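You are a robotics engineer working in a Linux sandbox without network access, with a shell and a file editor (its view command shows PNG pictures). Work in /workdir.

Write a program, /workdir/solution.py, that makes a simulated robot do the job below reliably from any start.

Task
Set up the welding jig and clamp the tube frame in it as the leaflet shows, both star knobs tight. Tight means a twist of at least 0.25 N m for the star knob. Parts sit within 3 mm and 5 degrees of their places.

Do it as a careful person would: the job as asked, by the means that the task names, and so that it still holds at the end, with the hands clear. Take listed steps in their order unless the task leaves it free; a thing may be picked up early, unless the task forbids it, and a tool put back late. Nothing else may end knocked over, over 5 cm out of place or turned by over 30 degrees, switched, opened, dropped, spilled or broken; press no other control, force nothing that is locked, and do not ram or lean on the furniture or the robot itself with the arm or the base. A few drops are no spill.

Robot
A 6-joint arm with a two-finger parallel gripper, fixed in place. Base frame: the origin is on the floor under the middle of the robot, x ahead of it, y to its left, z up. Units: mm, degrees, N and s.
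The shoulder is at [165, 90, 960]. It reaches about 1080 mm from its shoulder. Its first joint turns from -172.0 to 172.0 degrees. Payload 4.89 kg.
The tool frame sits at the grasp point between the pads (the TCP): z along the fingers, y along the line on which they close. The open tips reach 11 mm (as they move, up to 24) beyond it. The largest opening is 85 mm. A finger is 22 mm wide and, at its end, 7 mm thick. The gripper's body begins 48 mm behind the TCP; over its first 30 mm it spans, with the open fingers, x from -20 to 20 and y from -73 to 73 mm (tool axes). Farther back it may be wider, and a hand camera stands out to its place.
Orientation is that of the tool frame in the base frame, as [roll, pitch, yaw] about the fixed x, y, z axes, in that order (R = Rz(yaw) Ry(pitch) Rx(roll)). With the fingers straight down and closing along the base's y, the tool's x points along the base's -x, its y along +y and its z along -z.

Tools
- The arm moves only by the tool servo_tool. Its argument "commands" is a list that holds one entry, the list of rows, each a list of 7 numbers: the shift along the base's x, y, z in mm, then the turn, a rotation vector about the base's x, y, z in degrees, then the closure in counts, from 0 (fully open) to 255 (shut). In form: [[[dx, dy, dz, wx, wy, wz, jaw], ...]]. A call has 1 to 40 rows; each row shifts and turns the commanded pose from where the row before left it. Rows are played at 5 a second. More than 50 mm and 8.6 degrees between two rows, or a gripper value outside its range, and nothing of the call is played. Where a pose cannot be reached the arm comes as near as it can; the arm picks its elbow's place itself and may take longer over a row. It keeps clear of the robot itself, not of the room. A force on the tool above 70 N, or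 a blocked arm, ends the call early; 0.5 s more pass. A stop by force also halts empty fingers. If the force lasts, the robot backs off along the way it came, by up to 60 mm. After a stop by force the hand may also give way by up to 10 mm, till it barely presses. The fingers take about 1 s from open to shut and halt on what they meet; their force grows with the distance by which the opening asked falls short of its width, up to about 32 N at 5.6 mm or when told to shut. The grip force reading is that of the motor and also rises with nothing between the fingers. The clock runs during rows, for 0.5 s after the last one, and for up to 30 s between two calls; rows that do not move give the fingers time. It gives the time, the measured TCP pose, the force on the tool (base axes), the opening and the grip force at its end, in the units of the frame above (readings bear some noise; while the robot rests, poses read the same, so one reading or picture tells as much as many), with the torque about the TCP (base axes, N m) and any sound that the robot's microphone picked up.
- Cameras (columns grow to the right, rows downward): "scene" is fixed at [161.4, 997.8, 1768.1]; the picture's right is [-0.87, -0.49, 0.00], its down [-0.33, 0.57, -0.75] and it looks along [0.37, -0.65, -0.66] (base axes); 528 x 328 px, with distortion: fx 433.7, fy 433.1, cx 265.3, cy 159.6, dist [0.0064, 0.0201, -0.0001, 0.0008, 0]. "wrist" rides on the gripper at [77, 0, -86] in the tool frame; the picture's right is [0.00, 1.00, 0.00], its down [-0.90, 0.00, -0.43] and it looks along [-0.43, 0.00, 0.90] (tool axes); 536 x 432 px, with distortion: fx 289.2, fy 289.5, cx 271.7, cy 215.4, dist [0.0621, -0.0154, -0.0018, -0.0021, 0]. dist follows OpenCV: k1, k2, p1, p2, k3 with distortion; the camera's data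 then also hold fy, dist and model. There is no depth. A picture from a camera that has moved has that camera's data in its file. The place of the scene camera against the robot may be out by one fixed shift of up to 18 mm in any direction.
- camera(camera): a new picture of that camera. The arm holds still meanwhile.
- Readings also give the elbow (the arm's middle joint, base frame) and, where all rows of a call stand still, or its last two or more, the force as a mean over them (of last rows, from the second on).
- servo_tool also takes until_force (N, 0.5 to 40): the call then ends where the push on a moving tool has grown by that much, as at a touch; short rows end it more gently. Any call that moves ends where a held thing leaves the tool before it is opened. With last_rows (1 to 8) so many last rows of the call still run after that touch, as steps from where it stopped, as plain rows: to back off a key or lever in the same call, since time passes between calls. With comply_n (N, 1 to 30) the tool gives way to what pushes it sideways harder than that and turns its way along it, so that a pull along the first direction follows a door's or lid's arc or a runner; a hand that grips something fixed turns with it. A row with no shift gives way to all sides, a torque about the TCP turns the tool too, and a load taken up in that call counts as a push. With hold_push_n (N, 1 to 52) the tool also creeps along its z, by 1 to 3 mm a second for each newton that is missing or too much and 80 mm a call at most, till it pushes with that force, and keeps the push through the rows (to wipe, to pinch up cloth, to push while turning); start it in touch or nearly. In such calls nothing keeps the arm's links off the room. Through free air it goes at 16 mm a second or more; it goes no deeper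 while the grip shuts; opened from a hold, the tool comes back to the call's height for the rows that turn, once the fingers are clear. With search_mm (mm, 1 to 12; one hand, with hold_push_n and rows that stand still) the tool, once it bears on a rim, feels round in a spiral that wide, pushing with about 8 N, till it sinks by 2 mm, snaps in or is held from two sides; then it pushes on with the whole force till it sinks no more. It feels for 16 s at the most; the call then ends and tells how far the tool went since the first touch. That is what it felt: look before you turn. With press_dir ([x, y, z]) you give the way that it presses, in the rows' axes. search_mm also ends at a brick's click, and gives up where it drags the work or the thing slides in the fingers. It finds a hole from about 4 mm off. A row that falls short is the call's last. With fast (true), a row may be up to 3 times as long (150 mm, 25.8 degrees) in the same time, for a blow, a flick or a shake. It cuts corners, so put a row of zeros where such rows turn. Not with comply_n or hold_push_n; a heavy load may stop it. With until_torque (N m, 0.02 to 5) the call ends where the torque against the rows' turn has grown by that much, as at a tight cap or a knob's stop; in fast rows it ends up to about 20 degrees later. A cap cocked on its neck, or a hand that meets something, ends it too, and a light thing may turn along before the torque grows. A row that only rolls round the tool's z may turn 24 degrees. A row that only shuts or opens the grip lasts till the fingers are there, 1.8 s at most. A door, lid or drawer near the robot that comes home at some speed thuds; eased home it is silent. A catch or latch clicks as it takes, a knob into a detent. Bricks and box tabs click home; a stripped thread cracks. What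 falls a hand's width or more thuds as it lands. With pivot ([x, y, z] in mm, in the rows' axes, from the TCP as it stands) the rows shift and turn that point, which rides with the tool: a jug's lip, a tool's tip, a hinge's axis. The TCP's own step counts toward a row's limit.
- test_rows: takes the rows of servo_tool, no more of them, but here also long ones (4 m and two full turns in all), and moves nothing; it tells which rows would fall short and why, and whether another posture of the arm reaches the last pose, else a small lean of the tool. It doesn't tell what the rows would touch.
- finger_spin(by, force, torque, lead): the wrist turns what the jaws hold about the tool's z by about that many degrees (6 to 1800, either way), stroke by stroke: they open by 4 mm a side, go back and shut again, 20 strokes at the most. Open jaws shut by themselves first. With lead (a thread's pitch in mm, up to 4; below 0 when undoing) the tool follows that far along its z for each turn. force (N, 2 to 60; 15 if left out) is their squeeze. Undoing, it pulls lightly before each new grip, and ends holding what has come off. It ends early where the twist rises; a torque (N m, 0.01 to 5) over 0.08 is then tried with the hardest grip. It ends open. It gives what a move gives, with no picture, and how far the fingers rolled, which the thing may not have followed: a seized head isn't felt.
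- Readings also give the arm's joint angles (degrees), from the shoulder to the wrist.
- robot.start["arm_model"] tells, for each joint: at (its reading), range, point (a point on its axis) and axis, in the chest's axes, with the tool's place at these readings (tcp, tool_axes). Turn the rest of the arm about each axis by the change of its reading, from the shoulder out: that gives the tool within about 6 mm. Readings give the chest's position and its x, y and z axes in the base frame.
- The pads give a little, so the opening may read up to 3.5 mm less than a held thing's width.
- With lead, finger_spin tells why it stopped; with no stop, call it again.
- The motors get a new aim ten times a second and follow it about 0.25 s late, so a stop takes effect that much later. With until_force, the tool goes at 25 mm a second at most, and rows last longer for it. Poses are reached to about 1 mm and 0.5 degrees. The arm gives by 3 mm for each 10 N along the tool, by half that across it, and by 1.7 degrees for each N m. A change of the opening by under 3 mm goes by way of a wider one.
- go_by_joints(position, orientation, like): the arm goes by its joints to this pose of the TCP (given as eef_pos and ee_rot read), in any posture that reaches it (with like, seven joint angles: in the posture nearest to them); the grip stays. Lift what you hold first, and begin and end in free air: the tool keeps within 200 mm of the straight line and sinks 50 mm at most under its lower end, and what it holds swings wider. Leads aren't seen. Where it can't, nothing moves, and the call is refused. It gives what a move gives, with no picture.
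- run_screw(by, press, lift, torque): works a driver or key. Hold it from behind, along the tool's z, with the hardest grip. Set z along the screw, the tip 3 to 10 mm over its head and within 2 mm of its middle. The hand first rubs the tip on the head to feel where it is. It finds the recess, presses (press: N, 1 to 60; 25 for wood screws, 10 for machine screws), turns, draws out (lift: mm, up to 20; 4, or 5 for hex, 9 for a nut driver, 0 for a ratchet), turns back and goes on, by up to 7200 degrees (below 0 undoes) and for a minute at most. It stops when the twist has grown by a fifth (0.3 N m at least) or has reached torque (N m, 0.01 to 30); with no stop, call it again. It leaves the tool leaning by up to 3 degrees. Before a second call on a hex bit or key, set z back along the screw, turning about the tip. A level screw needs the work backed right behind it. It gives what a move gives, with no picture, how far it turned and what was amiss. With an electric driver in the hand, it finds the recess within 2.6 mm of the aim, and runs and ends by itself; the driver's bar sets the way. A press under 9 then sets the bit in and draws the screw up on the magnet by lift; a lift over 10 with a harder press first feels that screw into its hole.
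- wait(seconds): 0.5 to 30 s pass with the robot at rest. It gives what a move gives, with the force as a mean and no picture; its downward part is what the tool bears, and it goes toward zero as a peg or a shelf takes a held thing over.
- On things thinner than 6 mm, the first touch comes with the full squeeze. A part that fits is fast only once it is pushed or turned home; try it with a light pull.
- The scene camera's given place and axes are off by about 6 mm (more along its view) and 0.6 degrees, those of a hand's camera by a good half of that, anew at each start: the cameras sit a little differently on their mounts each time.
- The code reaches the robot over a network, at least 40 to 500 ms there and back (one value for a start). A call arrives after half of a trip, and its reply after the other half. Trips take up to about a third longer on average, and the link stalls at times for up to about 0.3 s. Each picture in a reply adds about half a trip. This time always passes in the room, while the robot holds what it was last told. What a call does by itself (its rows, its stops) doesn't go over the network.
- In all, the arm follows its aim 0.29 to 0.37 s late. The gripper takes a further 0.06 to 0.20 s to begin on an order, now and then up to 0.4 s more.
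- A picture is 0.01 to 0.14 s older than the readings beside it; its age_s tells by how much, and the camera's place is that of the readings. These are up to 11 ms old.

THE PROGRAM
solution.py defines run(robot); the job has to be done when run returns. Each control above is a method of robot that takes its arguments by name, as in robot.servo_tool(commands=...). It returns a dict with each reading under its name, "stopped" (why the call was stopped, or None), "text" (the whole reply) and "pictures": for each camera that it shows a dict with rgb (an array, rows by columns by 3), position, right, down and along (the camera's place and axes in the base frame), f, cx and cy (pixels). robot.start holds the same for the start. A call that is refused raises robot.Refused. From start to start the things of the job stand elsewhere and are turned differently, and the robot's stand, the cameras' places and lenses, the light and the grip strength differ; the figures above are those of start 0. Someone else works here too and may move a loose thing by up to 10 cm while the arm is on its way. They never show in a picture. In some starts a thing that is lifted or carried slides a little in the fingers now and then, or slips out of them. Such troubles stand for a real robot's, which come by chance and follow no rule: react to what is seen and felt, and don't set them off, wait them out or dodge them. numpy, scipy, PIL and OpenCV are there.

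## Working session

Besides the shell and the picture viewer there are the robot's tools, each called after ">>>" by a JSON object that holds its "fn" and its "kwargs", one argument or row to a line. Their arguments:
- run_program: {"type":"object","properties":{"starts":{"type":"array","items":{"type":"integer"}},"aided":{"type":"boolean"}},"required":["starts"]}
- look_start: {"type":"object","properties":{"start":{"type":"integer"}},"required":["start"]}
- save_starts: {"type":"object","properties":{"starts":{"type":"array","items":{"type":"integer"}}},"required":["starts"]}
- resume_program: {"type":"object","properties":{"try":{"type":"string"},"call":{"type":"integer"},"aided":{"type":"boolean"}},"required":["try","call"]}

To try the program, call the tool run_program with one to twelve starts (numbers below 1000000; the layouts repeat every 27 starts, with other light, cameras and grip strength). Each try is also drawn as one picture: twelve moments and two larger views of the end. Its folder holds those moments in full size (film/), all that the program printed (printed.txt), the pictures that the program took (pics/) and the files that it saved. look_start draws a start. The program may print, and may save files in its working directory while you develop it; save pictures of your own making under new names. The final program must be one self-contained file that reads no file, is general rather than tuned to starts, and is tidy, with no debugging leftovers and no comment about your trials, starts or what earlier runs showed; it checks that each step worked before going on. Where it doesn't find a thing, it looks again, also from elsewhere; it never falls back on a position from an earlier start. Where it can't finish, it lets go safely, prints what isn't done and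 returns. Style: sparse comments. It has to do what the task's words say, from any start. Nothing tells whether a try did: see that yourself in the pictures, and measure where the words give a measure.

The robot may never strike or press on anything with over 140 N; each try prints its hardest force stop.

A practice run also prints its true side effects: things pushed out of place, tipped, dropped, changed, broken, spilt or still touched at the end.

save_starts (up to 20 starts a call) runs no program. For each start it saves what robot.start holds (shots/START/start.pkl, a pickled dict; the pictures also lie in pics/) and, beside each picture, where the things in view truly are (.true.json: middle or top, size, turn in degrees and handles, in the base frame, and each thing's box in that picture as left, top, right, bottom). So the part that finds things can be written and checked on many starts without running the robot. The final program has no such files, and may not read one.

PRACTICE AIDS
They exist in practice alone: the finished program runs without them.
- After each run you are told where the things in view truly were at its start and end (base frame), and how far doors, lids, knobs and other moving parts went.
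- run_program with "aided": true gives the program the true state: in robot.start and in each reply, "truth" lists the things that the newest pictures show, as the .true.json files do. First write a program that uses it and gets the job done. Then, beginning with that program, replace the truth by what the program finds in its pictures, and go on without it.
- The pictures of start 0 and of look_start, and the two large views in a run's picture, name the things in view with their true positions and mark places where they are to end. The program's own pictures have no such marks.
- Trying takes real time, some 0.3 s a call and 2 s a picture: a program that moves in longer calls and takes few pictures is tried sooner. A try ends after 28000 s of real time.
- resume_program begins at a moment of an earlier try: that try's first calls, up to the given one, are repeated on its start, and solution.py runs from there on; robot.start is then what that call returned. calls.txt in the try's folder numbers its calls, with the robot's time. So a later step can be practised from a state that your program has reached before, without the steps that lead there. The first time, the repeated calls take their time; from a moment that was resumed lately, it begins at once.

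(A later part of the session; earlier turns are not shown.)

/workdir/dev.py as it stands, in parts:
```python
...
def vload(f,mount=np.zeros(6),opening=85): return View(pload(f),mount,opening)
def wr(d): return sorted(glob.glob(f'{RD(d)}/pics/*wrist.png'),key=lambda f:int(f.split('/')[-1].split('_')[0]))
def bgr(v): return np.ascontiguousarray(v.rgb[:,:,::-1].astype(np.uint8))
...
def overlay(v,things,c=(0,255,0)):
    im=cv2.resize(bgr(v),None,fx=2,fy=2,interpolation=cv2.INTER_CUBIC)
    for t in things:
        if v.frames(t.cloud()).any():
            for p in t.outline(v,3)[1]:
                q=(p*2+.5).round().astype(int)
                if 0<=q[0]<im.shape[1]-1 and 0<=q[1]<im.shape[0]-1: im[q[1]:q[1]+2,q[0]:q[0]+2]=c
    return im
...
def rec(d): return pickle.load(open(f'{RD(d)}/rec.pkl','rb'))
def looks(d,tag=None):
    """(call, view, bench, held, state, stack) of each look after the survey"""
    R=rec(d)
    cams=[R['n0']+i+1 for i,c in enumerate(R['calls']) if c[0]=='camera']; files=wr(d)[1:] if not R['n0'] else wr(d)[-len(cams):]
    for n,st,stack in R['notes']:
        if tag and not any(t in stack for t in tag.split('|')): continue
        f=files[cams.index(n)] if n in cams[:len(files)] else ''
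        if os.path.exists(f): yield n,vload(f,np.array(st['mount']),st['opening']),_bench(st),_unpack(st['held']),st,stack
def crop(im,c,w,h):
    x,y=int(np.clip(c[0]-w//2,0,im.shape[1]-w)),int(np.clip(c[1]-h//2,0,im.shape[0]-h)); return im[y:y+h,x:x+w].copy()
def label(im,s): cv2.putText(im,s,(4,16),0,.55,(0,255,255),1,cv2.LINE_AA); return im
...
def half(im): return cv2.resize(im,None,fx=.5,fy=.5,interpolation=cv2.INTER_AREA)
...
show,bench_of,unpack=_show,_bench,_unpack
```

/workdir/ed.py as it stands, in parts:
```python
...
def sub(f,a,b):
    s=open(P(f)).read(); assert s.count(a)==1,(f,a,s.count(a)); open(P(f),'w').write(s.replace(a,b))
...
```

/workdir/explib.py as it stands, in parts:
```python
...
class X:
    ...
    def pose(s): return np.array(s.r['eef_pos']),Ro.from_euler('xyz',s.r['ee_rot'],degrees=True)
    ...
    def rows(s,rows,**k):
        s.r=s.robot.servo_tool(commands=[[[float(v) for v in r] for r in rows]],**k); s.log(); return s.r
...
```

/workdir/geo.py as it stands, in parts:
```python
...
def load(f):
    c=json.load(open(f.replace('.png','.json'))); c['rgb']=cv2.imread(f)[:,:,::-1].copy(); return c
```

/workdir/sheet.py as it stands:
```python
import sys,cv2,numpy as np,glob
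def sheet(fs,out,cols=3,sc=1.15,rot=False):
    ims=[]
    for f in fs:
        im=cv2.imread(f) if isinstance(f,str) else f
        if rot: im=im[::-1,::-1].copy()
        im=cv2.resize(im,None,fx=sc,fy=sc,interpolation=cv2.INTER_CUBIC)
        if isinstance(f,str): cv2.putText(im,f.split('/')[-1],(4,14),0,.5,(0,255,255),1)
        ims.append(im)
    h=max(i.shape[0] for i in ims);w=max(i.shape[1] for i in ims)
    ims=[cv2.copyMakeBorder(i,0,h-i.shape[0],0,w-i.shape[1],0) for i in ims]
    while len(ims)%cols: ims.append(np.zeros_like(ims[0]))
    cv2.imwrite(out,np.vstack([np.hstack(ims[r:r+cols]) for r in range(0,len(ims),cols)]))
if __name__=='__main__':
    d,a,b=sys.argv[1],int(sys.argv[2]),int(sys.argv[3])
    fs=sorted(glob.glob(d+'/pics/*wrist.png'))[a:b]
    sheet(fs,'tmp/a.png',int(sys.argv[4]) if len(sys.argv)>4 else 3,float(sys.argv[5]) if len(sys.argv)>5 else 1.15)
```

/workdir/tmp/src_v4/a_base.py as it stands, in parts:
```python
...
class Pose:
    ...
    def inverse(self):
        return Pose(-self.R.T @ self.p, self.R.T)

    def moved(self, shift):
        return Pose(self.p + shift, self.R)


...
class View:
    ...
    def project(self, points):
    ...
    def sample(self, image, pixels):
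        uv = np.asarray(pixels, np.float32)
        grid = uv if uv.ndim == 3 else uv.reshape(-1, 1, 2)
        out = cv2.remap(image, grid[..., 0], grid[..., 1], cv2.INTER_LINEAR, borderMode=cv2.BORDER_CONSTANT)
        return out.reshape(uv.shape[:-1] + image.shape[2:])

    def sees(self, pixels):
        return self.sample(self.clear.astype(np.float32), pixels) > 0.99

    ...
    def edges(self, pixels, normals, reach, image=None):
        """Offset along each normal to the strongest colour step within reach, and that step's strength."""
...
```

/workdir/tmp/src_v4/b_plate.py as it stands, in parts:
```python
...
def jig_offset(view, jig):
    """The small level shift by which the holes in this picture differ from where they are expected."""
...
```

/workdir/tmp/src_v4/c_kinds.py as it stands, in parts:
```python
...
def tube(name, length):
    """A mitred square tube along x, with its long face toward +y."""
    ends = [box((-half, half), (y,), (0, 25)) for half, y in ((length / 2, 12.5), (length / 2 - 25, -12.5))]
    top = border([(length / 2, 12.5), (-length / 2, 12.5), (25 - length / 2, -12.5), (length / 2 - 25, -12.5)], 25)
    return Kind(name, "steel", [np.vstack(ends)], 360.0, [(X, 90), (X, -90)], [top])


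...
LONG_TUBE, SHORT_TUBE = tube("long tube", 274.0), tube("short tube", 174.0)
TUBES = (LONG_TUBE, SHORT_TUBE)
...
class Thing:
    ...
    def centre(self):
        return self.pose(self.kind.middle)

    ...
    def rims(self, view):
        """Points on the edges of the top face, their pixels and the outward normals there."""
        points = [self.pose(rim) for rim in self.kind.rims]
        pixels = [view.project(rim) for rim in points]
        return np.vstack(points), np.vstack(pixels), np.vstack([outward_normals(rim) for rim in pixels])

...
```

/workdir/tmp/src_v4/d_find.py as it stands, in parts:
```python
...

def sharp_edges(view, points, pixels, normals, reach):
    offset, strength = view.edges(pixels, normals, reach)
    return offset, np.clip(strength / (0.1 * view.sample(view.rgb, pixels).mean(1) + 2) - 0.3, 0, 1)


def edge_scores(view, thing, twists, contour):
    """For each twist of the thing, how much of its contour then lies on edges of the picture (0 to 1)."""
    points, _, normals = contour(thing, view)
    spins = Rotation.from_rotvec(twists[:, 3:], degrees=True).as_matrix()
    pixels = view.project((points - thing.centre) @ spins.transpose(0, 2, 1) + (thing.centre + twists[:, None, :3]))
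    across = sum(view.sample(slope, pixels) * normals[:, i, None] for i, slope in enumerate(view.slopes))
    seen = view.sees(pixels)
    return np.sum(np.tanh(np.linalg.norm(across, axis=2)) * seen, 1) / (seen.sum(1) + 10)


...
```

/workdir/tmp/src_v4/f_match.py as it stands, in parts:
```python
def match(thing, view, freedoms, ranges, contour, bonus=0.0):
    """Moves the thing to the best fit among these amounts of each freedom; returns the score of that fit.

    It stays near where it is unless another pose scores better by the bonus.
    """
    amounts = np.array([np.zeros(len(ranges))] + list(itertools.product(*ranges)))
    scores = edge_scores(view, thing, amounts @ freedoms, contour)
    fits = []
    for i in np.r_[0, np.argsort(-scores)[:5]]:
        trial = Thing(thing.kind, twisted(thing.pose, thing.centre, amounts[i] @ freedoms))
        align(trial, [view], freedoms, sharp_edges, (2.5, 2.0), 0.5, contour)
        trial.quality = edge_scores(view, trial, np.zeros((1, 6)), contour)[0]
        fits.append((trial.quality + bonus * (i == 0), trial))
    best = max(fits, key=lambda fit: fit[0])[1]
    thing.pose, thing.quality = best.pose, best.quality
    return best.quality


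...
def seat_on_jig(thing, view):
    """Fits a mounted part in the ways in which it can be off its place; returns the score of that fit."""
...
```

View /workdir/tmp/a.png

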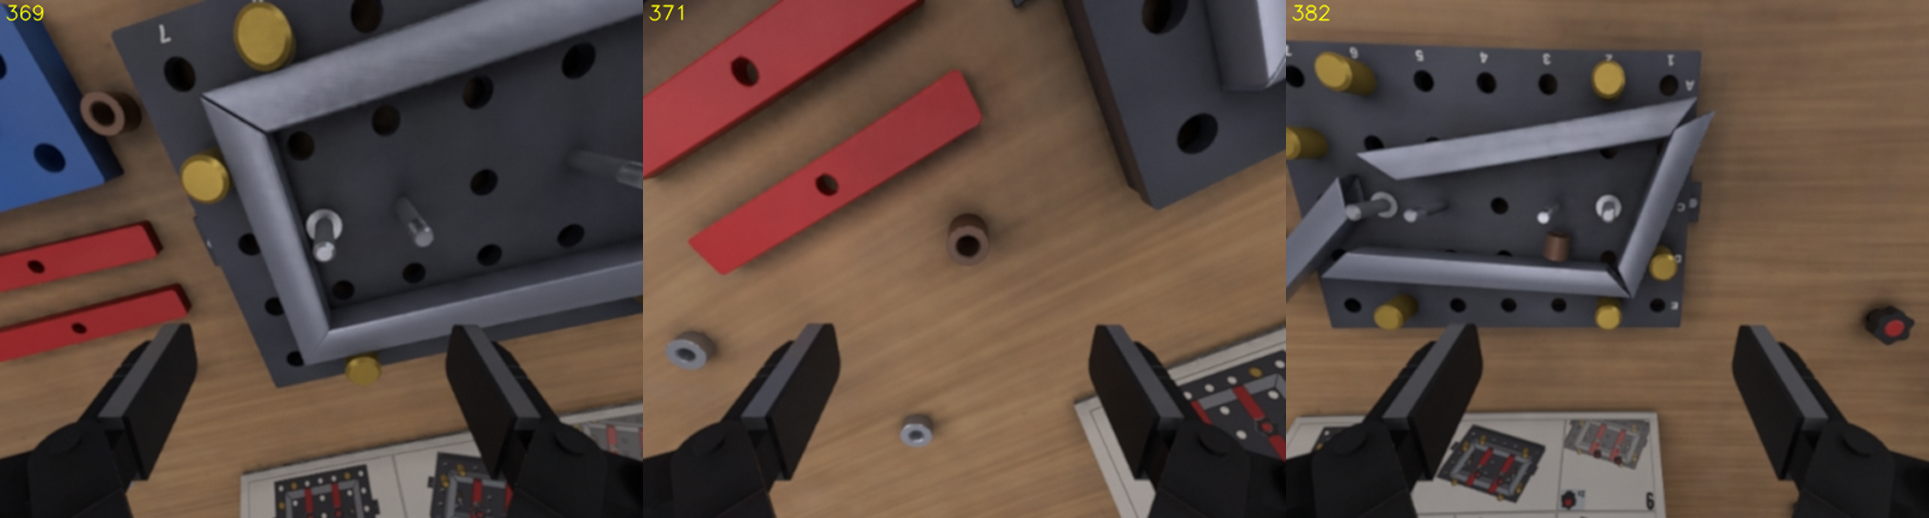

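```bash
cd /workdir && f() { awk -v a=$2 -v b=$3 '$1>=a && $1<=b' runs/016_start$1/log.txt | grep -v -e jig_offset -e ' cam$' -e '> measure' -e '< measure' -e '> errors' | sed 's/stopped in row/STOP/; s/: the force on the tool changed.*//; s/ M\[[^]]*\]//; s/, /,/g' | cut -c1-150; }; f 31 232 283 | grep -v 'servo n2 d\[-\?0\.' | head -70; echo; f 31 540 578 | grep -v servo
```

```text
233 < grip True
233 < take plan(c1.9 t0,0 w25 o39,33)
233 > insert plan(c1.9 t0,0 w25 o39,33)
234 servo n29 d[-19.3,-250.7,84.1] j253  -> t530 [638.4,331.5,852.7] [179.8,0.3,171.9] F[-0.1,-0.1,-1.5] o25.0 
234 > aim_load plan(c1.9 t0,0 w25 o39,33)
235 < aim_load [638.7,329.6,800.2]
235 > lower [638.7,329.6,800.2] 34 12
241 servo n19 d[-0.7,0.4,-45.8] j253 until_force=8 -> t542 [639.7,330.1,800.5] [-179.9,-0.1,171.9] F[1.1,-0.2,-0.3] o25.0 STOP 18
241 < lower 0.00
241 < insert [638.7,329.6,800.2]
243 servo n3 d[0.1,0.0,30.0] j155  -> t545 [638.7,329.8,830.7] [-179.9,0.0,171.9] F[-0.7,-0.1,0.1] o33.2 
244 > true_up short tube@[638.6,329.9,784.8] 1.20
245 servo n5 d[-45.1,6.8,109.3] j1  -> t549 [593.3,335.6,985.4] [-179.9,0.0,171.9] F[0.0,-0.6,0.0] o85.3 
246 < seat_on_jig 0.92
246 < errors [12.00,8.08]
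246 > nudge short tube@[639.4,329.7,784.8]
246 > grip short tube@[639.4,329.7,784.8] plan(c1.7 t0,0 w25 o39,33)
247 servo n5 d[45.7,-6.0,-107.2] j137  -> t552 [639.7,329.8,877.7] [-179.9,-0.1,171.9] F[0.4,-0.5,-0.6] o39.0 
248 servo n15 d[-0.2,0.1,-74.8] j137 until_force=6 -> t556 [639.7,330.8,803.1] [-179.9,0.0,171.9] F[0.2,-0.7,0.0] o39.0 
250 < grip True
251 servo n6 d[10.7,-5.4,0.1] j253 until_force=10 -> t561 [649.6,324.6,802.8] [180.0,0.1,-180.0] F[0.7,-0.5,0.1] o24.7 
253 servo n4 d[-0.1,0.0,30.0] j155  -> t564 [649.3,324.5,832.9] [179.9,0.1,-179.9] F[-0.2,0.2,-0.5] o33.7 
255 servo n5 d[-44.6,0.7,107.2] j1  -> t568 [604.9,324.7,985.3] [179.9,0.1,-179.9] F[-0.4,0.1,-1.3] o85.2 
256 < seat_on_jig 0.92
256 < errors [1.92,0.14]
256 > nudge short tube@[648.3,324.2,784.8]
256 > grip short tube@[648.3,324.2,784.8] plan(c1.6 t0,0 w25 o39,33)
257 servo n5 d[43.1,-0.1,-107.1] j137  -> t571 [647.6,324.9,878.0] [179.9,0.0,-179.9] F[-1.0,0.1,-0.1] o40.1 
258 servo n15 d[0.2,-0.1,-75.0] j137 until_force=6 -> t575 [648.1,325.2,802.7] [179.9,0.1,-179.9] F[1.1,0.5,-0.3] o40.1 
259 < grip True
260 servo n1 d[2.0,-0.2,0.1] j253 until_force=10 -> t578 [650.4,324.8,802.6] [179.9,0.0,-179.9] F[-0.1,-1.0,0.7] o24.5 
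262 servo n4 d[0.0,-0.1,30.0] j155  -> t581 [649.9,325.0,832.4] [180.0,-0.1,179.7] F[0.4,-0.2,0.4] o33.8 
264 servo n5 d[-45.1,-0.1,107.9] j1  -> t585 [605.2,324.8,985.1] [180.0,0.0,179.7] F[-0.2,0.4,0.7] o84.7 
265 < seat_on_jig 0.88
265 < errors [2.47,0.19]
265 > nudge short tube@[647.7,324.7,784.8]
265 > grip short tube@[647.7,324.7,784.8] plan(c1.6 t0,0 w25 o39,33)
266 servo n5 d[42.5,0.4,-107.0] j137  -> t588 [647.7,325.7,877.5] [-180.0,-0.1,-179.8] F[0.5,-0.4,0.3] o39.7 
267 servo n15 d[-0.1,-0.3,-74.7] j137 until_force=6 -> t592 [647.4,325.3,803.4] [-180.0,-0.1,179.7] F[0.5,0.6,-0.3] o39.7 
268 < grip True
269 servo n2 d[2.4,-0.3,0.2] j253 until_force=10 -> t595 [649.0,325.4,803.6] [-180.0,-0.1,-179.8] F[-3.8,0.6,0.7] o24.7 
274 servo n4 d[-0.1,-0.1,30.0] j155  -> t602 [650.0,325.4,833.3] [-179.7,0.3,179.8] F[-0.1,0.1,0.5] o33.8 
276 servo n5 d[-44.7,-0.5,106.5] j1  -> t606 [604.8,324.9,984.6] [179.9,0.1,179.8] F[-0.4,0.1,-0.5] o85.3 
277 < seat_on_jig 0.92
277 < errors [3.94,0.42]
277 > reject short tube@[654.0,325.1,784.8]
277 > study short tube@[654.0,325.1,784.8]
278 servo n13 d[41.9,-70.4,-33.9] j1  -> t610 [646.7,254.8,950.6] [180.0,16.6,-95.5] F[0.4,-0.5,0.0] o85.3 
280 servo n20 d[-33.2,129.9,0.2] j1  -> t615 [613.9,384.0,950.4] [-179.9,16.2,124.5] F[0.7,0.1,0.2] o85.3 
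282 servo n12 d[59.8,-53.7,11.1] j1  -> t619 [674.9,329.7,962.0] [-180.0,-7.5,-165.6] F[-0.4,-0.1,-0.2] o85.3 
283 < observe [short tube@[654.8,324.5,783.5]~q0.85]
283 ! reject the short tube does not sit in its place
283 ! true_up the short tube does not sit in its place
283 ! mount the short tube does not sit in its place
283 > recover
283 > search bridge clamp
283 > search stop pin
283 > search long tube
283 > search short tube
283 > mount short tube [0.0,125.0,0.0]
283 > choose short tube [638.6,329.9,772.3]
283 > shift short tube@[654.8,324.5,783.5]~q0.85 [660.3,559.3,740.3]
283 > take short tube@[654.8,324.5,783.5]~q0.85 [660.3,559.3,740.3]
283 > inspect short tube@[654.8,324.5,783.5]~q0.85 [610.1,322.5,986.6]

542 < lower -0.10
542 < insert [650.6,249.4,837.3]
545 > true_up washer@[650.1,249.3,814.3] 1.60
547 < seat_on_jig 0.82
547 < errors [0.05,0.00]
547 > mount washer [0.0,-50.0,37.0]
547 > choose washer [650.1,149.3,809.3]
547 < choose washer@[485.6,-300.1,745.3]q1.00
547 > take washer@[485.6,-300.1,745.3]q1.00 [650.1,149.3,809.3]
547 > inspect washer@[485.6,-300.1,745.3]q1.00 [485.6,-300.1,843.3]
549 < observe []
549 > grip washer@[485.9,-300.3,745.3]q1.00 plan(c2.2 t0,0 w24 o38,32)
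552 < grip True
552 < take plan(c2.2 t0,0 w24 o38,32)
552 > insert plan(c2.2 t0,0 w24 o38,32)
553 > aim_load plan(c2.2 t0,0 w24 o38,32)
554 < seat_in_fingers [0.7,-0.0,28.6]
554 < aim_load [651.1,149.4,837.8]
554 > lower [651.1,149.4,837.8] 20 12
560 < lower 0.00
560 < insert [651.1,149.4,837.8]
563 > true_up washer@[650.1,149.3,814.3] 1.60
565 < seat_on_jig 0.81
565 < errors [1.03,0.00]
565 > true_up long tube@[725.5,199.9,784.8] 1.80
567 < seat_on_jig 0.83
567 < errors [0.77,0.01]
567 > true_up long tube@[574.8,199.4,784.8] 1.80
569 < seat_on_jig 0.86
569 < errors [0.25,0.04]
569 > true_up short tube@[647.5,324.7,784.8] 1.80
571 < seat_on_jig 0.87
571 < errors [2.75,0.28]
571 > nudge short tube@[647.4,324.7,784.8]
573 < seat_on_jig 0.87
573 < errors [2.72,0.25]
573 > nudge short tube@[647.5,324.7,784.8]
575 < seat_on_jig 0.87
575 < errors [2.85,0.28]
575 > nudge short tube@[647.3,324.7,784.8]
577 < seat_on_jig 0.88
577 < errors [2.87,0.18]
577 > reject short tube@[647.4,324.9,784.8]
577 > study short tube@[647.4,324.9,784.8]
```

```bash
cd /workdir && export OMP_NUM_THREADS=1; rm -f tmp/a.png; python - <<'E'
from dev import *
ims=[]
for d,a,b in (('016_start31',232,278),('016_start31',545,578),('016_start26',150,190)):
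    L=[(n,v,B,st) for n,v,B,h,st,stack in looks(d) if a<n<b and 'measure' in stack]
    for n,v,B,st in L[-5:]: ims.append(label(half(overlay(v,[t for t in B.mounted if t.kind in TUBES])),f'{d[-2:]}:{n}'))
    while len(ims)%5: ims.append(ims[-1]*0)
sheet(ims,'tmp/a.png',5,.75)
E
```

```text
(no output)
```

View /workdir/tmp/a.png

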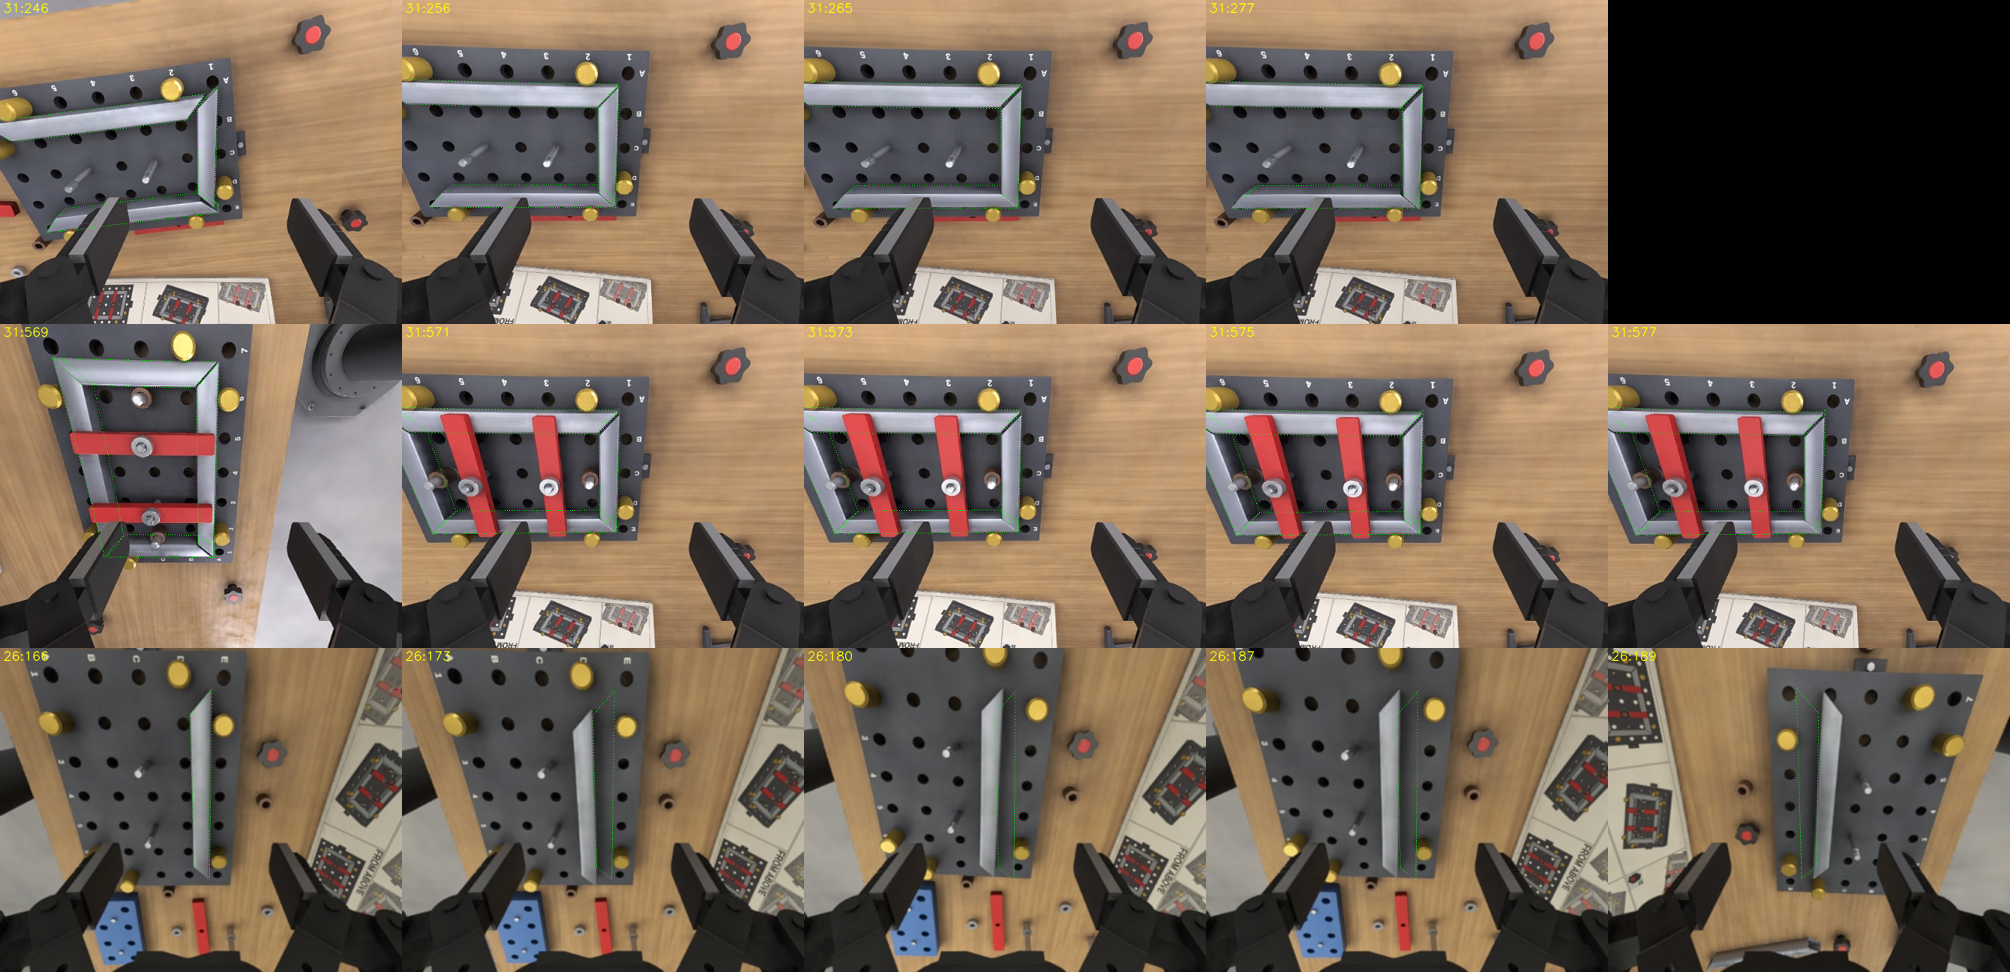

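```bash
cd /workdir && export OMP_NUM_THREADS=1; rm -f tmp/a.png; python - <<'E'
from dev import *
ims=[]
for n,v,B,h,st,stack in looks('016_start31'):
    if n in (256,265,277,571):
        t=[t for t in B.mounted if t.kind is SHORT_TUBE][0]
        off=jig_offset(v,B.jig); s=Thing(t.kind,t.pose.moved(off)); seat_on_jig(s,v)
        for x in (-78,78):
            c=v.project(t.pose([x,0,25])); k=8
            im=cv2.resize(bgr(v),None,fx=k,fy=k,interpolation=cv2.INTER_CUBIC)
            for p in s.rims(v)[1]: cv2.circle(im,tuple(((p+.5)*k).astype(int)),2,(0,255,0),-1)
            ims.append(label(crop(im,(c+.5)*k,450,450),f'{n} {s.centre.round(1)}'))
sheet(ims[0::2]+ims[1::2],'tmp/a.png',4,1)
E
f() { awk -v a=$2 -v b=$3 '$1>=a && $1<=b' runs/016_start$1/log.txt | grep -v -e jig_offset -e ' cam$' -e '> measure' -e '< measure' -e '> errors' | sed 's/stopped in row/STOP/; s/: the force on the tool changed.*//; s/ M\[[^]]*\]//; s/, /,/g' | cut -c1-150; }; f 26 166 190; f 31 250 276 | grep servo | sed -n '10,30p'
```

```text
166 < seat_on_jig 0.95
166 < errors [2.76,0.04]
166 > nudge long tube@[622.8,100.7,784.7]
166 > grip long tube@[622.8,100.7,784.7] plan(c2.5 t0,0 w25 o39,33)
167 servo n5 d[-0.3,-44.2,-106.5] j137  -> t338 [622.3,100.0,876.7] [-179.9,-0.2,89.9] F[-0.4,-0.2,-0.1] o39.4 
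168 servo n15 d[0.0,0.1,-74.6] j137 until_force=6 -> t341 [622.4,101.2,819.2] [-179.8,-0.1,89.9] F[0.1,0.6,0.9] o39.4 STOP 14
169 servo n2 d[0.0,0.0,0.0] j137  -> t342 [622.4,101.2,819.3] [-179.9,-0.1,89.9] F[-0.8,-0.4,0.4] o39.4 
170 servo n4 d[0.1,-0.1,30.0] j137  -> t344 [622.1,101.1,849.9] [-179.9,-0.1,89.9] F[-0.7,0.2,0.4] o39.4 
171 servo n2 d[0.1,-0.1,45.0] j137  -> t345 [622.1,99.6,895.2] [-180.0,-0.1,89.9] F[-0.3,0.3,1.3] o39.4 
171 < grip False
172 servo n5 d[0.2,44.9,89.6] j1  -> t348 [622.7,146.5,984.3] [-179.7,0.2,89.9] F[0.1,-0.6,0.1] o85.0 
173 < seat_on_jig 0.58
173 < errors [20.43,3.97]
173 > nudge long tube@[620.7,80.3,784.7]
173 > grip long tube@[620.7,80.3,784.7] plan(c2.3 t0,0 w25 o39,33)
174 servo n5 d[-2.3,-66.0,-106.9] j137  -> t351 [619.9,79.4,876.7] [180.0,0.2,93.7] F[1.0,0.4,0.0] o39.3 
175 servo n15 d[0.2,0.2,-74.6] j137 until_force=6 -> t354 [620.4,79.8,819.5] [-179.9,0.2,94.2] F[0.0,0.3,0.7] o39.6 STOP 14
176 servo n2 d[0.0,0.0,0.0] j137  -> t356 [620.4,79.8,819.5] [180.0,0.2,94.2] F[-1.2,-1.3,-0.1] o39.6 
177 servo n4 d[0.0,0.1,30.0] j137  -> t357 [620.5,80.0,849.2] [180.0,0.2,94.2] F[0.4,0.4,-0.7] o39.6 
178 servo n2 d[0.0,0.2,45.0] j137  -> t358 [619.8,80.0,894.7] [180.0,0.2,94.2] F[-0.5,-0.2,-0.2] o39.6 
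178 < grip False
179 servo n5 d[-3.0,44.7,89.9] j1  -> t361 [617.5,125.2,984.4] [-179.8,-0.2,93.7] F[1.0,-0.1,0.1] o85.3 
180 < seat_on_jig 0.56
180 < errors [19.03,2.08]
180 > nudge long tube@[622.6,81.4,784.7]
180 > grip long tube@[622.6,81.4,784.7] plan(c2.7 t0,0 w25 o39,33)
181 servo n25 d[4.7,-44.0,-107.0] j137  -> t368 [622.6,81.3,876.7] [179.8,-0.1,-87.9] F[0.1,0.5,-0.1] o39.5 
182 servo n15 d[-0.3,-0.2,-74.6] j137 until_force=6 -> t371 [622.1,81.2,819.3] [179.7,-0.1,-87.9] F[-0.6,-0.4,0.4] o39.5 STOP 14
183 servo n2 d[0.0,0.0,0.0] j137  -> t372 [622.1,81.2,819.3] [179.8,-0.1,-87.9] F[-0.8,-0.1,-0.4] o39.5 
184 servo n4 d[0.2,0.1,30.0] j137  -> t374 [622.1,80.7,849.3] [179.8,-0.1,-87.9] F[0.5,-0.6,-0.4] o39.5 
185 servo n2 d[0.2,0.1,45.0] j137  -> t375 [622.0,80.9,894.2] [-180.0,-0.2,-87.9] F[0.2,-0.9,0.3] o39.5 
185 < grip False
186 servo n25 d[-1.7,44.9,90.2] j1  -> t382 [620.3,126.8,983.4] [-179.8,0.0,91.9] F[0.4,0.2,0.3] o84.6 
187 < seat_on_jig 0.55
188 servo n25 d[3.3,-90.4,0.5] j1  -> t388 [622.0,37.6,983.5] [-179.8,0.1,-87.9] F[0.4,-0.8,0.4] o84.6 
189 < seat_on_jig 0.52
189 > reject long tube@[622.6,81.4,784.7]
189 > study long tube@[622.6,81.4,784.7]
190 servo n6 d[-20.3,-24.5,-33.6] j1  -> t390 [601.7,12.5,950.9] [179.8,16.5,-106.1] F[0.6,0.1,0.5] o84.6 
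260 servo n1 d[2.0,-0.2,0.1] j253 until_force=10 -> t578 [650.4,324.8,802.6] [179.9,0.0,-179.9] F[-0.1,-1.0,0.7] o24.5 
261 servo n2 d[0.0,0.0,0.0] j155  -> t579 [650.4,324.9,802.7] [180.0,-0.1,179.7] F[0.2,0.0,-1.1] o33.8 
262 servo n4 d[0.0,-0.1,30.0] j155  -> t581 [649.9,325.0,832.4] [180.0,-0.1,179.7] F[0.4,-0.2,0.4] o33.8 
263 servo n2 d[0.0,-0.0,45.0] j155  -> t582 [650.0,324.8,876.7] [180.0,-0.1,179.7] F[0.7,0.7,-0.7] o33.8 
264 servo n5 d[-45.1,-0.1,107.9] j1  -> t585 [605.2,324.8,985.1] [180.0,0.0,179.7] F[-0.2,0.4,0.7] o84.7 
266 servo n5 d[42.5,0.4,-107.0] j137  -> t588 [647.7,325.7,877.5] [-180.0,-0.1,-179.8] F[0.5,-0.4,0.3] o39.7 
267 servo n15 d[-0.1,-0.3,-74.7] j137 until_force=6 -> t592 [647.4,325.3,803.4] [-180.0,-0.1,179.7] F[0.5,0.6,-0.3] o39.7 
268 servo n2 d[0.0,0.0,0.0] j253  -> t594 [647.4,325.3,803.6] [-180.0,-0.1,179.7] F[0.3,-0.3,0.4] o24.7 
269 servo n2 d[2.4,-0.3,0.2] j253 until_force=10 -> t595 [649.0,325.4,803.6] [-180.0,-0.1,-179.8] F[-3.8,0.6,0.7] o24.7 
270 servo n2 d[0.8,-0.4,-0.0] j253  -> t596 [650.7,325.3,803.7] [-180.0,-0.1,-179.8] F[-4.4,0.7,1.0] o24.7 
271 servo n2 d[-0.9,-0.3,-0.1] j253  -> t597 [650.1,324.1,804.0] [180.0,-0.1,179.7] F[-0.4,-0.2,-0.4] o24.7 
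272 servo n2 d[-0.3,0.9,-0.4] j253  -> t598 [649.5,325.2,804.0] [179.8,0.1,179.8] F[-0.7,-0.2,0.3] o24.7 
273 servo n2 d[0.0,0.0,0.0] j155  -> t600 [649.3,325.3,802.8] [-179.7,0.3,179.8] F[0.3,-0.4,0.4] o33.8 
274 servo n4 d[-0.1,-0.1,30.0] j155  -> t602 [650.0,325.4,833.3] [-179.7,0.3,179.8] F[-0.1,0.1,0.5] o33.8 
275 servo n2 d[-0.2,0.0,45.0] j155  -> t603 [649.8,325.2,878.3] [-179.7,0.3,179.8] F[-0.5,-0.6,-0.8] o33.8 
276 servo n5 d[-44.7,-0.5,106.5] j1  -> t606 [604.8,324.9,984.6] [179.9,0.1,179.8] F[-0.4,0.1,-0.5] o85.3 
```

View /workdir/tmp/a.png

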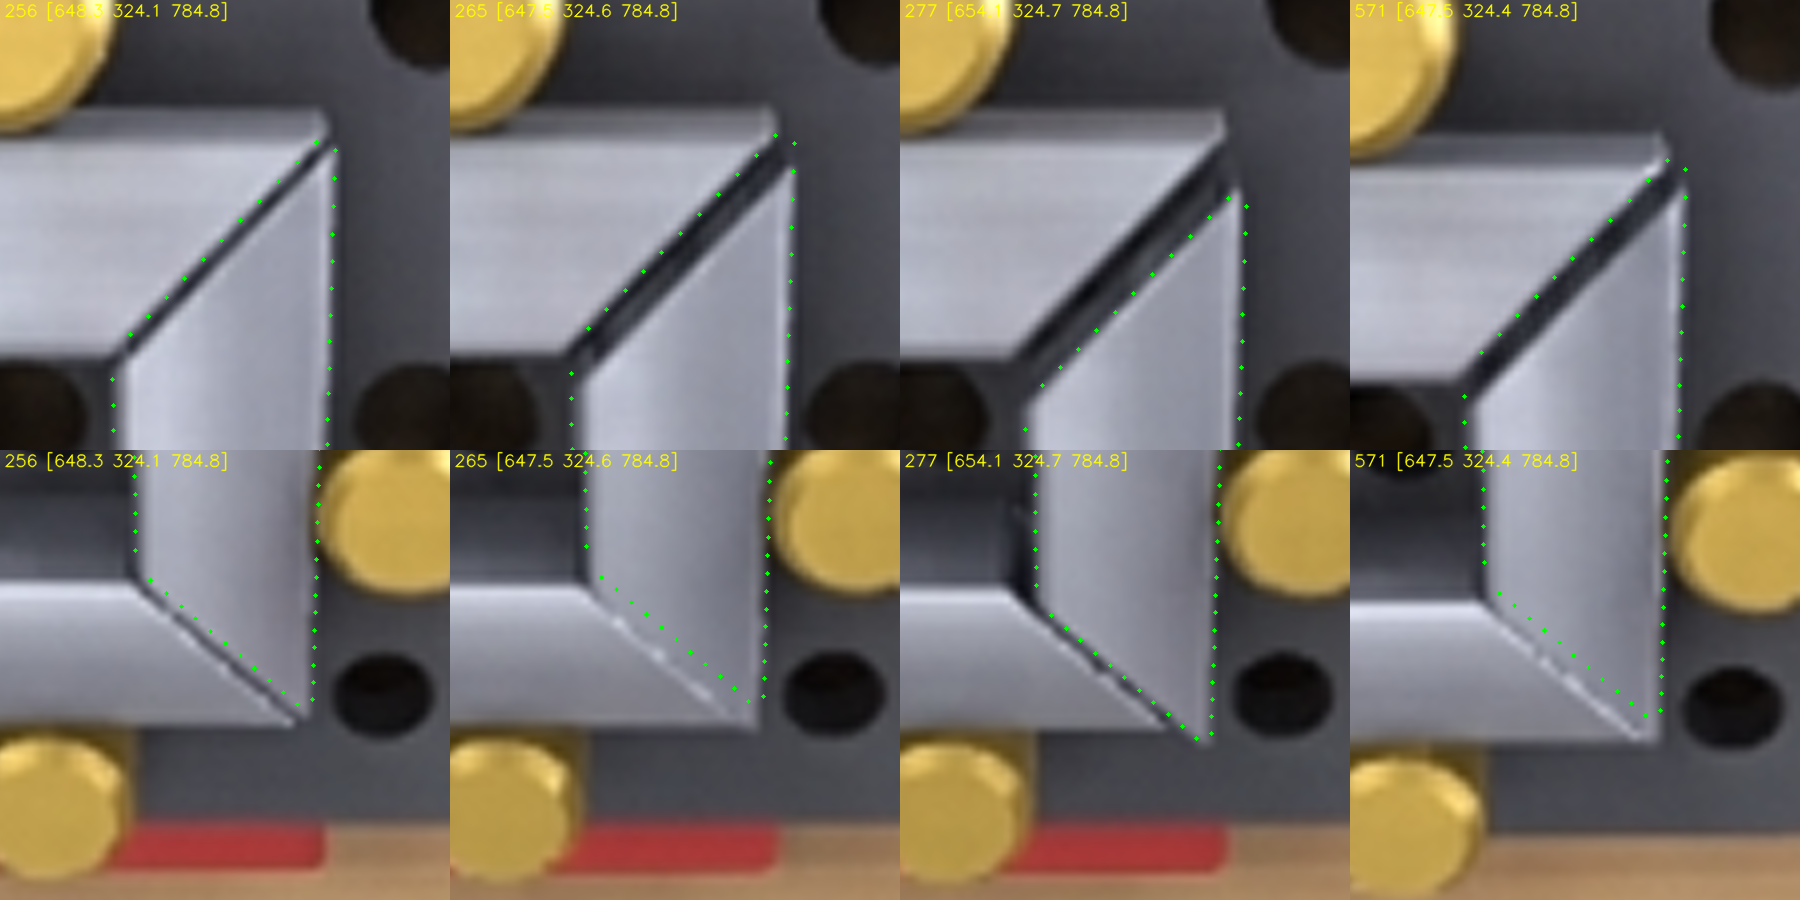

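```bash
cd /workdir && sed -n 1,230p src/a_base.py | grep -n -A22 -e 'def slopes' -e 'def edges' | head -70; ls runs | tr '\n' ' '; python - <<'E'
import glob,re,collections,numpy as np
S=collections.defaultdict(list); M=collections.Counter()
for f in sorted(glob.glob('runs/01[2-6]_*/log.txt')):
    kind=None; seen=set()
    for l in open(f):
        m=re.match(r'\d+ > measure ([a-z ]+)@',l)
        if m: kind=m[1]
        m=re.match(r'\d+ < seat_on_jig ([\d.]+)',l)
        if m: S[kind].append(float(m[1]))
        m=re.match(r'(\d+) ! take the (fingers missed the|)(.*)',l)
        if m: M[m[2]+m[3][:40]]+=1
for k,v in S.items(): print(k,len(v),np.percentile(v,[0,1,3,10,50]).round(2))
print(M)
E
```

```text
180:    def slopes(self):
181-        """The colour gradients along the rows and the columns, against the local brightness."""
182-        smooth = cv2.GaussianBlur(self.rgb, (0, 0), 1.0)
183-        scale = 8 * (0.05 * cv2.blur(self.rgb.mean(2), (7, 7))[..., None] + 1.5)
184-        return [cv2.Sobel(smooth, cv2.CV_32F, *order) / scale for order in ((1, 0), (0, 1))]
185-
186-    @functools.cached_property
187-    def sight(self):
188-        """The direction of each pixel's ray."""
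189-        coarse = np.mgrid[0:self.size[1] + 8:8, 0:self.size[0] + 8:8][::-1].transpose(1, 2, 0)
190-        rays = self.rays(coarse).reshape(coarse.shape[:2] + (3,)).astype(np.float32)
191-        return self.sample(rays, np.mgrid[0:self.size[1], 0:self.size[0]][::-1].transpose(1, 2, 0) / 8)
192-
193-    def cover(self, things):
194-        """Mask of the pixels whose rays meet one of these large things."""
195-        rays = self.sight[::2, ::2]
196-        ends = self.pose.p + 3000 * rays.reshape(-1, 3)
197-        hit = np.any([thing.hides(self.pose.p, ends) for thing in things], 0).reshape(rays.shape[:2])
198-        return cv2.resize(hit.astype(np.uint8), tuple(map(int, self.size)), interpolation=cv2.INTER_NEAREST)
199-
200-    def draw(self, blocks):
201-        """Mask of the pixels that these convex blocks cover."""
202-        mask = np.zeros(self.rgb.shape[:2], np.uint8)
--
208:    def edges(self, pixels, normals, reach, image=None):
209-        """Offset along each normal to the strongest colour step within reach, and that step's strength."""
210-        steps = np.arange(-reach - 1.0, reach + 1.01, 0.25)
211-        lines = pixels[:, None] + normals[:, None] * steps[None, :, None]
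212-        values = self.sample(self.rgb if image is None else image, lines)
213-        slope = ndimage.gaussian_filter1d(values.reshape(len(pixels), len(steps), -1), 2.5, axis=1, order=1)
214-        strength = 4 * np.linalg.norm(slope, axis=2)
215-        best = 4 + np.argmax((strength * np.exp(-0.25 * (steps / reach) ** 2))[:, 4:-4], axis=1)
216-        i = np.arange(len(pixels))
217-        before, at, after = strength[i, best - 1], strength[i, best], strength[i, best + 1]
218-        bend = before - 2 * at + after
219-        offset = steps[best] + 0.25 * np.clip(0.5 * (before - after) / np.minimum(bend, -1e-6), -1, 1)
220-        good = (best > 4) & (best < len(steps) - 5) & self.sees(lines[:, 0]) & self.sees(lines[:, -1])
221-        return offset, np.where(good, at, 0.0)
222-
223-
224-def outward_normals(outline):
225-    """Unit normals of a closed pixel outline that runs round a convex or star-shaped figure."""
226-    tangent = np.roll(outline, -1, -2) - np.roll(outline, 1, -2)
227-    normals = unit(np.stack([tangent[..., 1], -tangent[..., 0]], -1))
228-    outward = np.sum(normals * (outline - outline.mean(-2, keepdims=True)), (-1, -2), keepdims=True)
229-    return normals * np.sign(outward)
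230-
002_start1 004_start0 005_start0 006_start0 007_start0 007_start27 007_start54 007_start81 008_start5 008_start7 009_start1 009_start12 009_start13 009_start15 009_start17 009_start21 009_start22 009_start26 009_start4 009_start6 010_start12 010_start13 010_start17 010_start21 010_start22 010_start4 010_start5 010_start7 011_start0 011_start1 012_start10 012_start12 012_start17 012_start2 012_start22 012_start3 012_start4 012_start5 012_start6 012_start7 012_start8 012_start9 013_start12 013_start17 013_start22 013_start4 013_start5 013_start7 013_start8 013_start9 014_start11 014_start13 014_start14 014_start15 014_start16 014_start17 014_start18 014_start19 014_start20 014_start21 014_start5 014_start6 015_start28 015_start29 015_start30 015_start37 016_start23 016_start24 016_start25 016_start26 016_start31 016_start32 016_start33 016_start34 016_start35 016_start36 016_start38 016_start39 stop pin 215 [0.64 0.65 0.67 0.69 0.74]
long tube 373 [0.52 0.63 0.83 0.85 0.94]
short tube 394 [0.85 0.86 0.87 0.87 0.91]
locating pin 62 [0.29 0.6  0.79 0.8  0.82]
hinge barrel 59 [0.75 0.75 0.76 0.76 0.79]
bridge clamp 158 [0.64 0.76 0.77 0.78 0.92]
washer 54 [0.79 0.8  0.81 0.81 0.83]
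star knob 48 [0.82 0.82 0.82 0.82 0.83]
Counter({'short tube is no longer where it was': 18, 'long tube is no longer where it was': 14, 'stop pin is no longer where it was': 13, 'fingers missed the long tube': 12, 'locating pin is no longer where it was': 10, 'washer is no longer where it was': 9, 'fingers missed the stop pin': 5, 'fingers missed the short tube': 5, 'hinge barrel is no longer where it was': 3, 'fingers missed the locating pin': 2, 'fingers missed the hinge barrel': 1, 'fingers missed the washer': 1, 'star knob is no longer where it was': 1, 'fingers missed the bridge clamp': 1})
```

```bash
cd /workdir && export OMP_NUM_THREADS=1; cat > t39.py <<'E'
# collect tube measure looks -> tmp/tubes.pkl (file, mount, opening, jig, thing)
from dev import *
out=[]
for f in sorted(glob.glob('runs/01[3-6]_*/log.txt')):
    d=f.split('/')[1]; R=rec(d); cams=[R['n0']+i+1 for i,c in enumerate(R['calls']) if c[0]=='camera']; files=dict(zip(cams,wr(d)[1:]))
    notes={n:st for n,st,_ in R['notes']}; cur=None
    for l in open(f):
        n,_,r=l.strip().partition(' ')
        m=re.match(r'> measure (\w+ tube)@(\[[^\]]*\])',r)
        if m: cur=(m[1],np.array(eval(m[2])))
        elif r.startswith('> measure'): cur=None
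        elif r.startswith('< seat_on_jig') and cur and int(n) in notes and int(n) in files:
            st=notes[int(n)]; t=min((t for t in st['mounted'] if t[0]==cur[0]),key=lambda t:np.linalg.norm(t[1][:2]-cur[1][:2]))
            out.append((d,int(n),files[int(n)],st['mount'],st['opening'],st['jig'],t,float(r[14:])))
pickle.dump(out,open('tmp/tubes.pkl','wb')); print(len(out))
E
python t39.py; cat > t40.py <<'E'
from dev import *
T=pickle.load(open('tmp/tubes.pkl','rb')); rows=[]
for d,n,f,mount,op,jig,t,s in T[::5]:
    if s<.8: continue
    v=vload(f,np.array(mount),op); t=unpack(t); t.pose=t.pose.moved(jig_offset(v,Pose(*map(np.array,jig)))); seat_on_jig(t,v)
    pts,pix,nor=t.rims(v); loc=t.pose.inverse()(pts)
    g=sum(v.sample(sl,pix)*nor[:,i,None] for i,sl in enumerate(v.slopes)).mean(1); seen=v.sees(pix)
    parts=[loc[:,1]>12.4,loc[:,1]<-12.4,(abs(loc[:,1])<12.4)&(loc[:,0]>0),(abs(loc[:,1])<12.4)&(loc[:,0]<0)]
    rows.append([np.median(g[p&seen]) if (p&seen).sum()>3 else np.nan for p in parts]+[t.kind is LONG_TUBE])
r=np.array(rows)
for k in (0,1):
    for i in range(4): x=r[r[:,4]==k,i]; x=x[~np.isnan(x)]; print(k,i,len(x),np.percentile(x,[0,10,50,80,90,100]).round(2))
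E
timeout 500 python t40.py
```

```text
588
0 0 50 [-4.91 -4.52 -3.24 -2.92 -2.81 -2.72]
0 1 50 [-5.67 -5.19 -3.93 -3.68 -3.64 -3.08]
0 2 50 [-6.07 -4.74 -0.79  1.03  1.86  5.12]
0 3 50 [-4.63 -3.17 -1.17  0.1   3.42  4.79]
1 0 66 [-5.08 -4.69 -3.93 -3.38 -3.25 -2.97]
1 1 66 [-4.64 -4.39 -3.85 -3.54 -3.09 -2.43]
1 2 66 [-5.65 -4.86 -2.13 -0.16  0.46  2.1 ]
1 3 66 [-5.41 -5.08 -3.05 -0.3   0.3   2.39]
```

```bash
cd /workdir && export OMP_NUM_THREADS=1; cp -r src tmp/src_v4b; grep -n "\.edges(" src/*.py; python - <<'E'
from ed import *
sub('src/a_base.py','''    def edges(self, pixels, normals, reach, image=None):
        """Offset along each normal to the strongest colour step within reach, and that step's strength."""''','''    def edges(self, pixels, normals, reach, image=None, steepest=np.inf):
        """Offset along each normal to the strongest colour step within reach, and that step's strength.

        With steepest at 0, only steps from light to dark count.
        """''')
sub('src/a_base.py','strength = 4 * np.linalg.norm(slope, axis=2)','strength = 4 * np.linalg.norm(np.minimum(slope, steepest), axis=2)')
sub('src/d_find.py','''def sharp_edges(view, points, pixels, normals, reach):
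    offset, strength = view.edges(pixels, normals, reach)''','''def sharp_edges(view, points, pixels, normals, reach, steepest=np.inf):
    offset, strength = view.edges(pixels, normals, reach, steepest=steepest)''')
sub('src/d_find.py','def edge_scores(view, thing, twists, contour):','def edge_scores(view, thing, twists, contour, steepest=np.inf):')
sub('src/d_find.py','np.tanh(np.linalg.norm(across, axis=2))','np.tanh(np.linalg.norm(np.minimum(across, steepest), axis=2))')
sub('src/f_match.py','''    It stays near where it is unless another pose scores better by the bonus.
    """
''','''    It stays near where it is unless another pose scores better by the bonus. A tube's top is lighter than what
    borders it, which tells its end from its neighbour's across the mitre.
    """
    steepest = 0.0 if thing.kind in TUBES else np.inf
''')
sub('src/f_match.py','amounts @ freedoms, contour)\n    fits','amounts @ freedoms, contour, steepest)\n    fits')
sub('src/f_match.py','freedoms, sharp_edges, (2.5','freedoms, functools.partial(sharp_edges, steepest=steepest), (2.5')
sub('src/f_match.py','np.zeros((1, 6)), contour)[0]','np.zeros((1, 6)), contour, steepest)[0]')
E
cat > t40.py <<'E'
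from dev import *
import sys
T=pickle.load(open('tmp/tubes.pkl','rb')); k=int(sys.argv[1]); out={}
for d,n,f,mount,op,jig,t,s in T[k::2]:
    v=vload(f,np.array(mount),op); t=unpack(t); jig=Pose(*map(np.array,jig)); off=jig_offset(v,jig); was=t.pose; t.pose=t.pose.moved(off); q=seat_on_jig(t,v)
    out[d,n]=(t.kind.name,s,q,t.pose.p-off,t.pose.R,was.p,off)
pickle.dump(out,open(f'tmp/tubes{k}.pkl','wb'))
E
timeout 550 python t40.py 0 & timeout 550 python t40.py 1; wait; cat > t41.py <<'E'
from dev import *
O={**pickle.load(open('tmp/tubes0.pkl','rb')),**pickle.load(open('tmp/tubes1.pkl','rb'))}
old={}
for d in {k[0] for k in O}:
    for l in open(f'runs/{d}/log.txt'):
        m=re.match(r'(\d+) > errors \w+ tube@(\[[^\]]*\])',l)
        if m: old[d,int(m[1])]=np.array(eval(m[2]))
D=[]
for k in sorted(O):
    name,s,q,p,R,was,off=O[k]
    if k in old:
        dd=R[:2,:2].T@(p-old[k])[:2]; ex=R[:2,:2].T@(p-was)[:2]; D.append((dd[0],dd[1],q,s))
        if abs(dd[0])>1.2 or q<.78: print(k,name,f's{s:.2f} q{q:.2f} new-old',dd.round(1),'new-expected',ex.round(1))
D=np.array(D); print(np.percentile(abs(D[:,0]),[50,90,99]),np.percentile(abs(D[:,1]),[50,90,99]),np.percentile(D[D[:,3]>.8,2],[0,1,10,50]))
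E
python t41.py
```

```text
src/b_plate.py:68:            offset, strength = view.edges(outline + shift, normals, search, grey)
src/d_find.py:76:    offset, strength = view.edges(pixels, normals, reach)
src/d_find.py:131:        offset, strength = view.edges(pixels, normals, reach)
src/d_find.py:140:            offset, weight = self.edges(view, points, pixels, normals, 3.0)
('016_start26', 173) long tube s0.58 q0.58 new-old [-0.  0.] new-expected [20.2 -3.5]
('016_start26', 180) long tube s0.56 q0.56 new-old [ 0. -0.] new-expected [-1.   1.9]
('016_start35', 446) long tube s0.67 q0.67 new-old [ 0. -0.] new-expected [18.1  9.2]
('016_start35', 453) long tube s0.65 q0.65 new-old [0. 0.] new-expected [-0.3 -0.1]
('016_start35', 460) long tube s0.65 q0.65 new-old [0. 0.] new-expected [-0.4  0.2]
('016_start35', 467) long tube s0.65 q0.65 new-old [ 0. -0.] new-expected [-0.7 -0.1]
[0.0237387  0.04571627 0.05384439] [0.02461848 0.0451397  0.05249987] [0.822334   0.82971196 0.85640048 0.91561944]Traceback (most recent call last):
  File "<stdin>", line 2, in <module>
  File "/workdir/ed.py", line 3, in sub
    s=open(P(f)).read(); assert s.count(a)==1,(f,a,s.count(a)); open(P(f),'w').write(s.replace(a,b))
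      ~~~~^^^^^^
FileNotFoundError: [Errno 2] No such file or directory: '/workdir/src/src/a_base.py'
```

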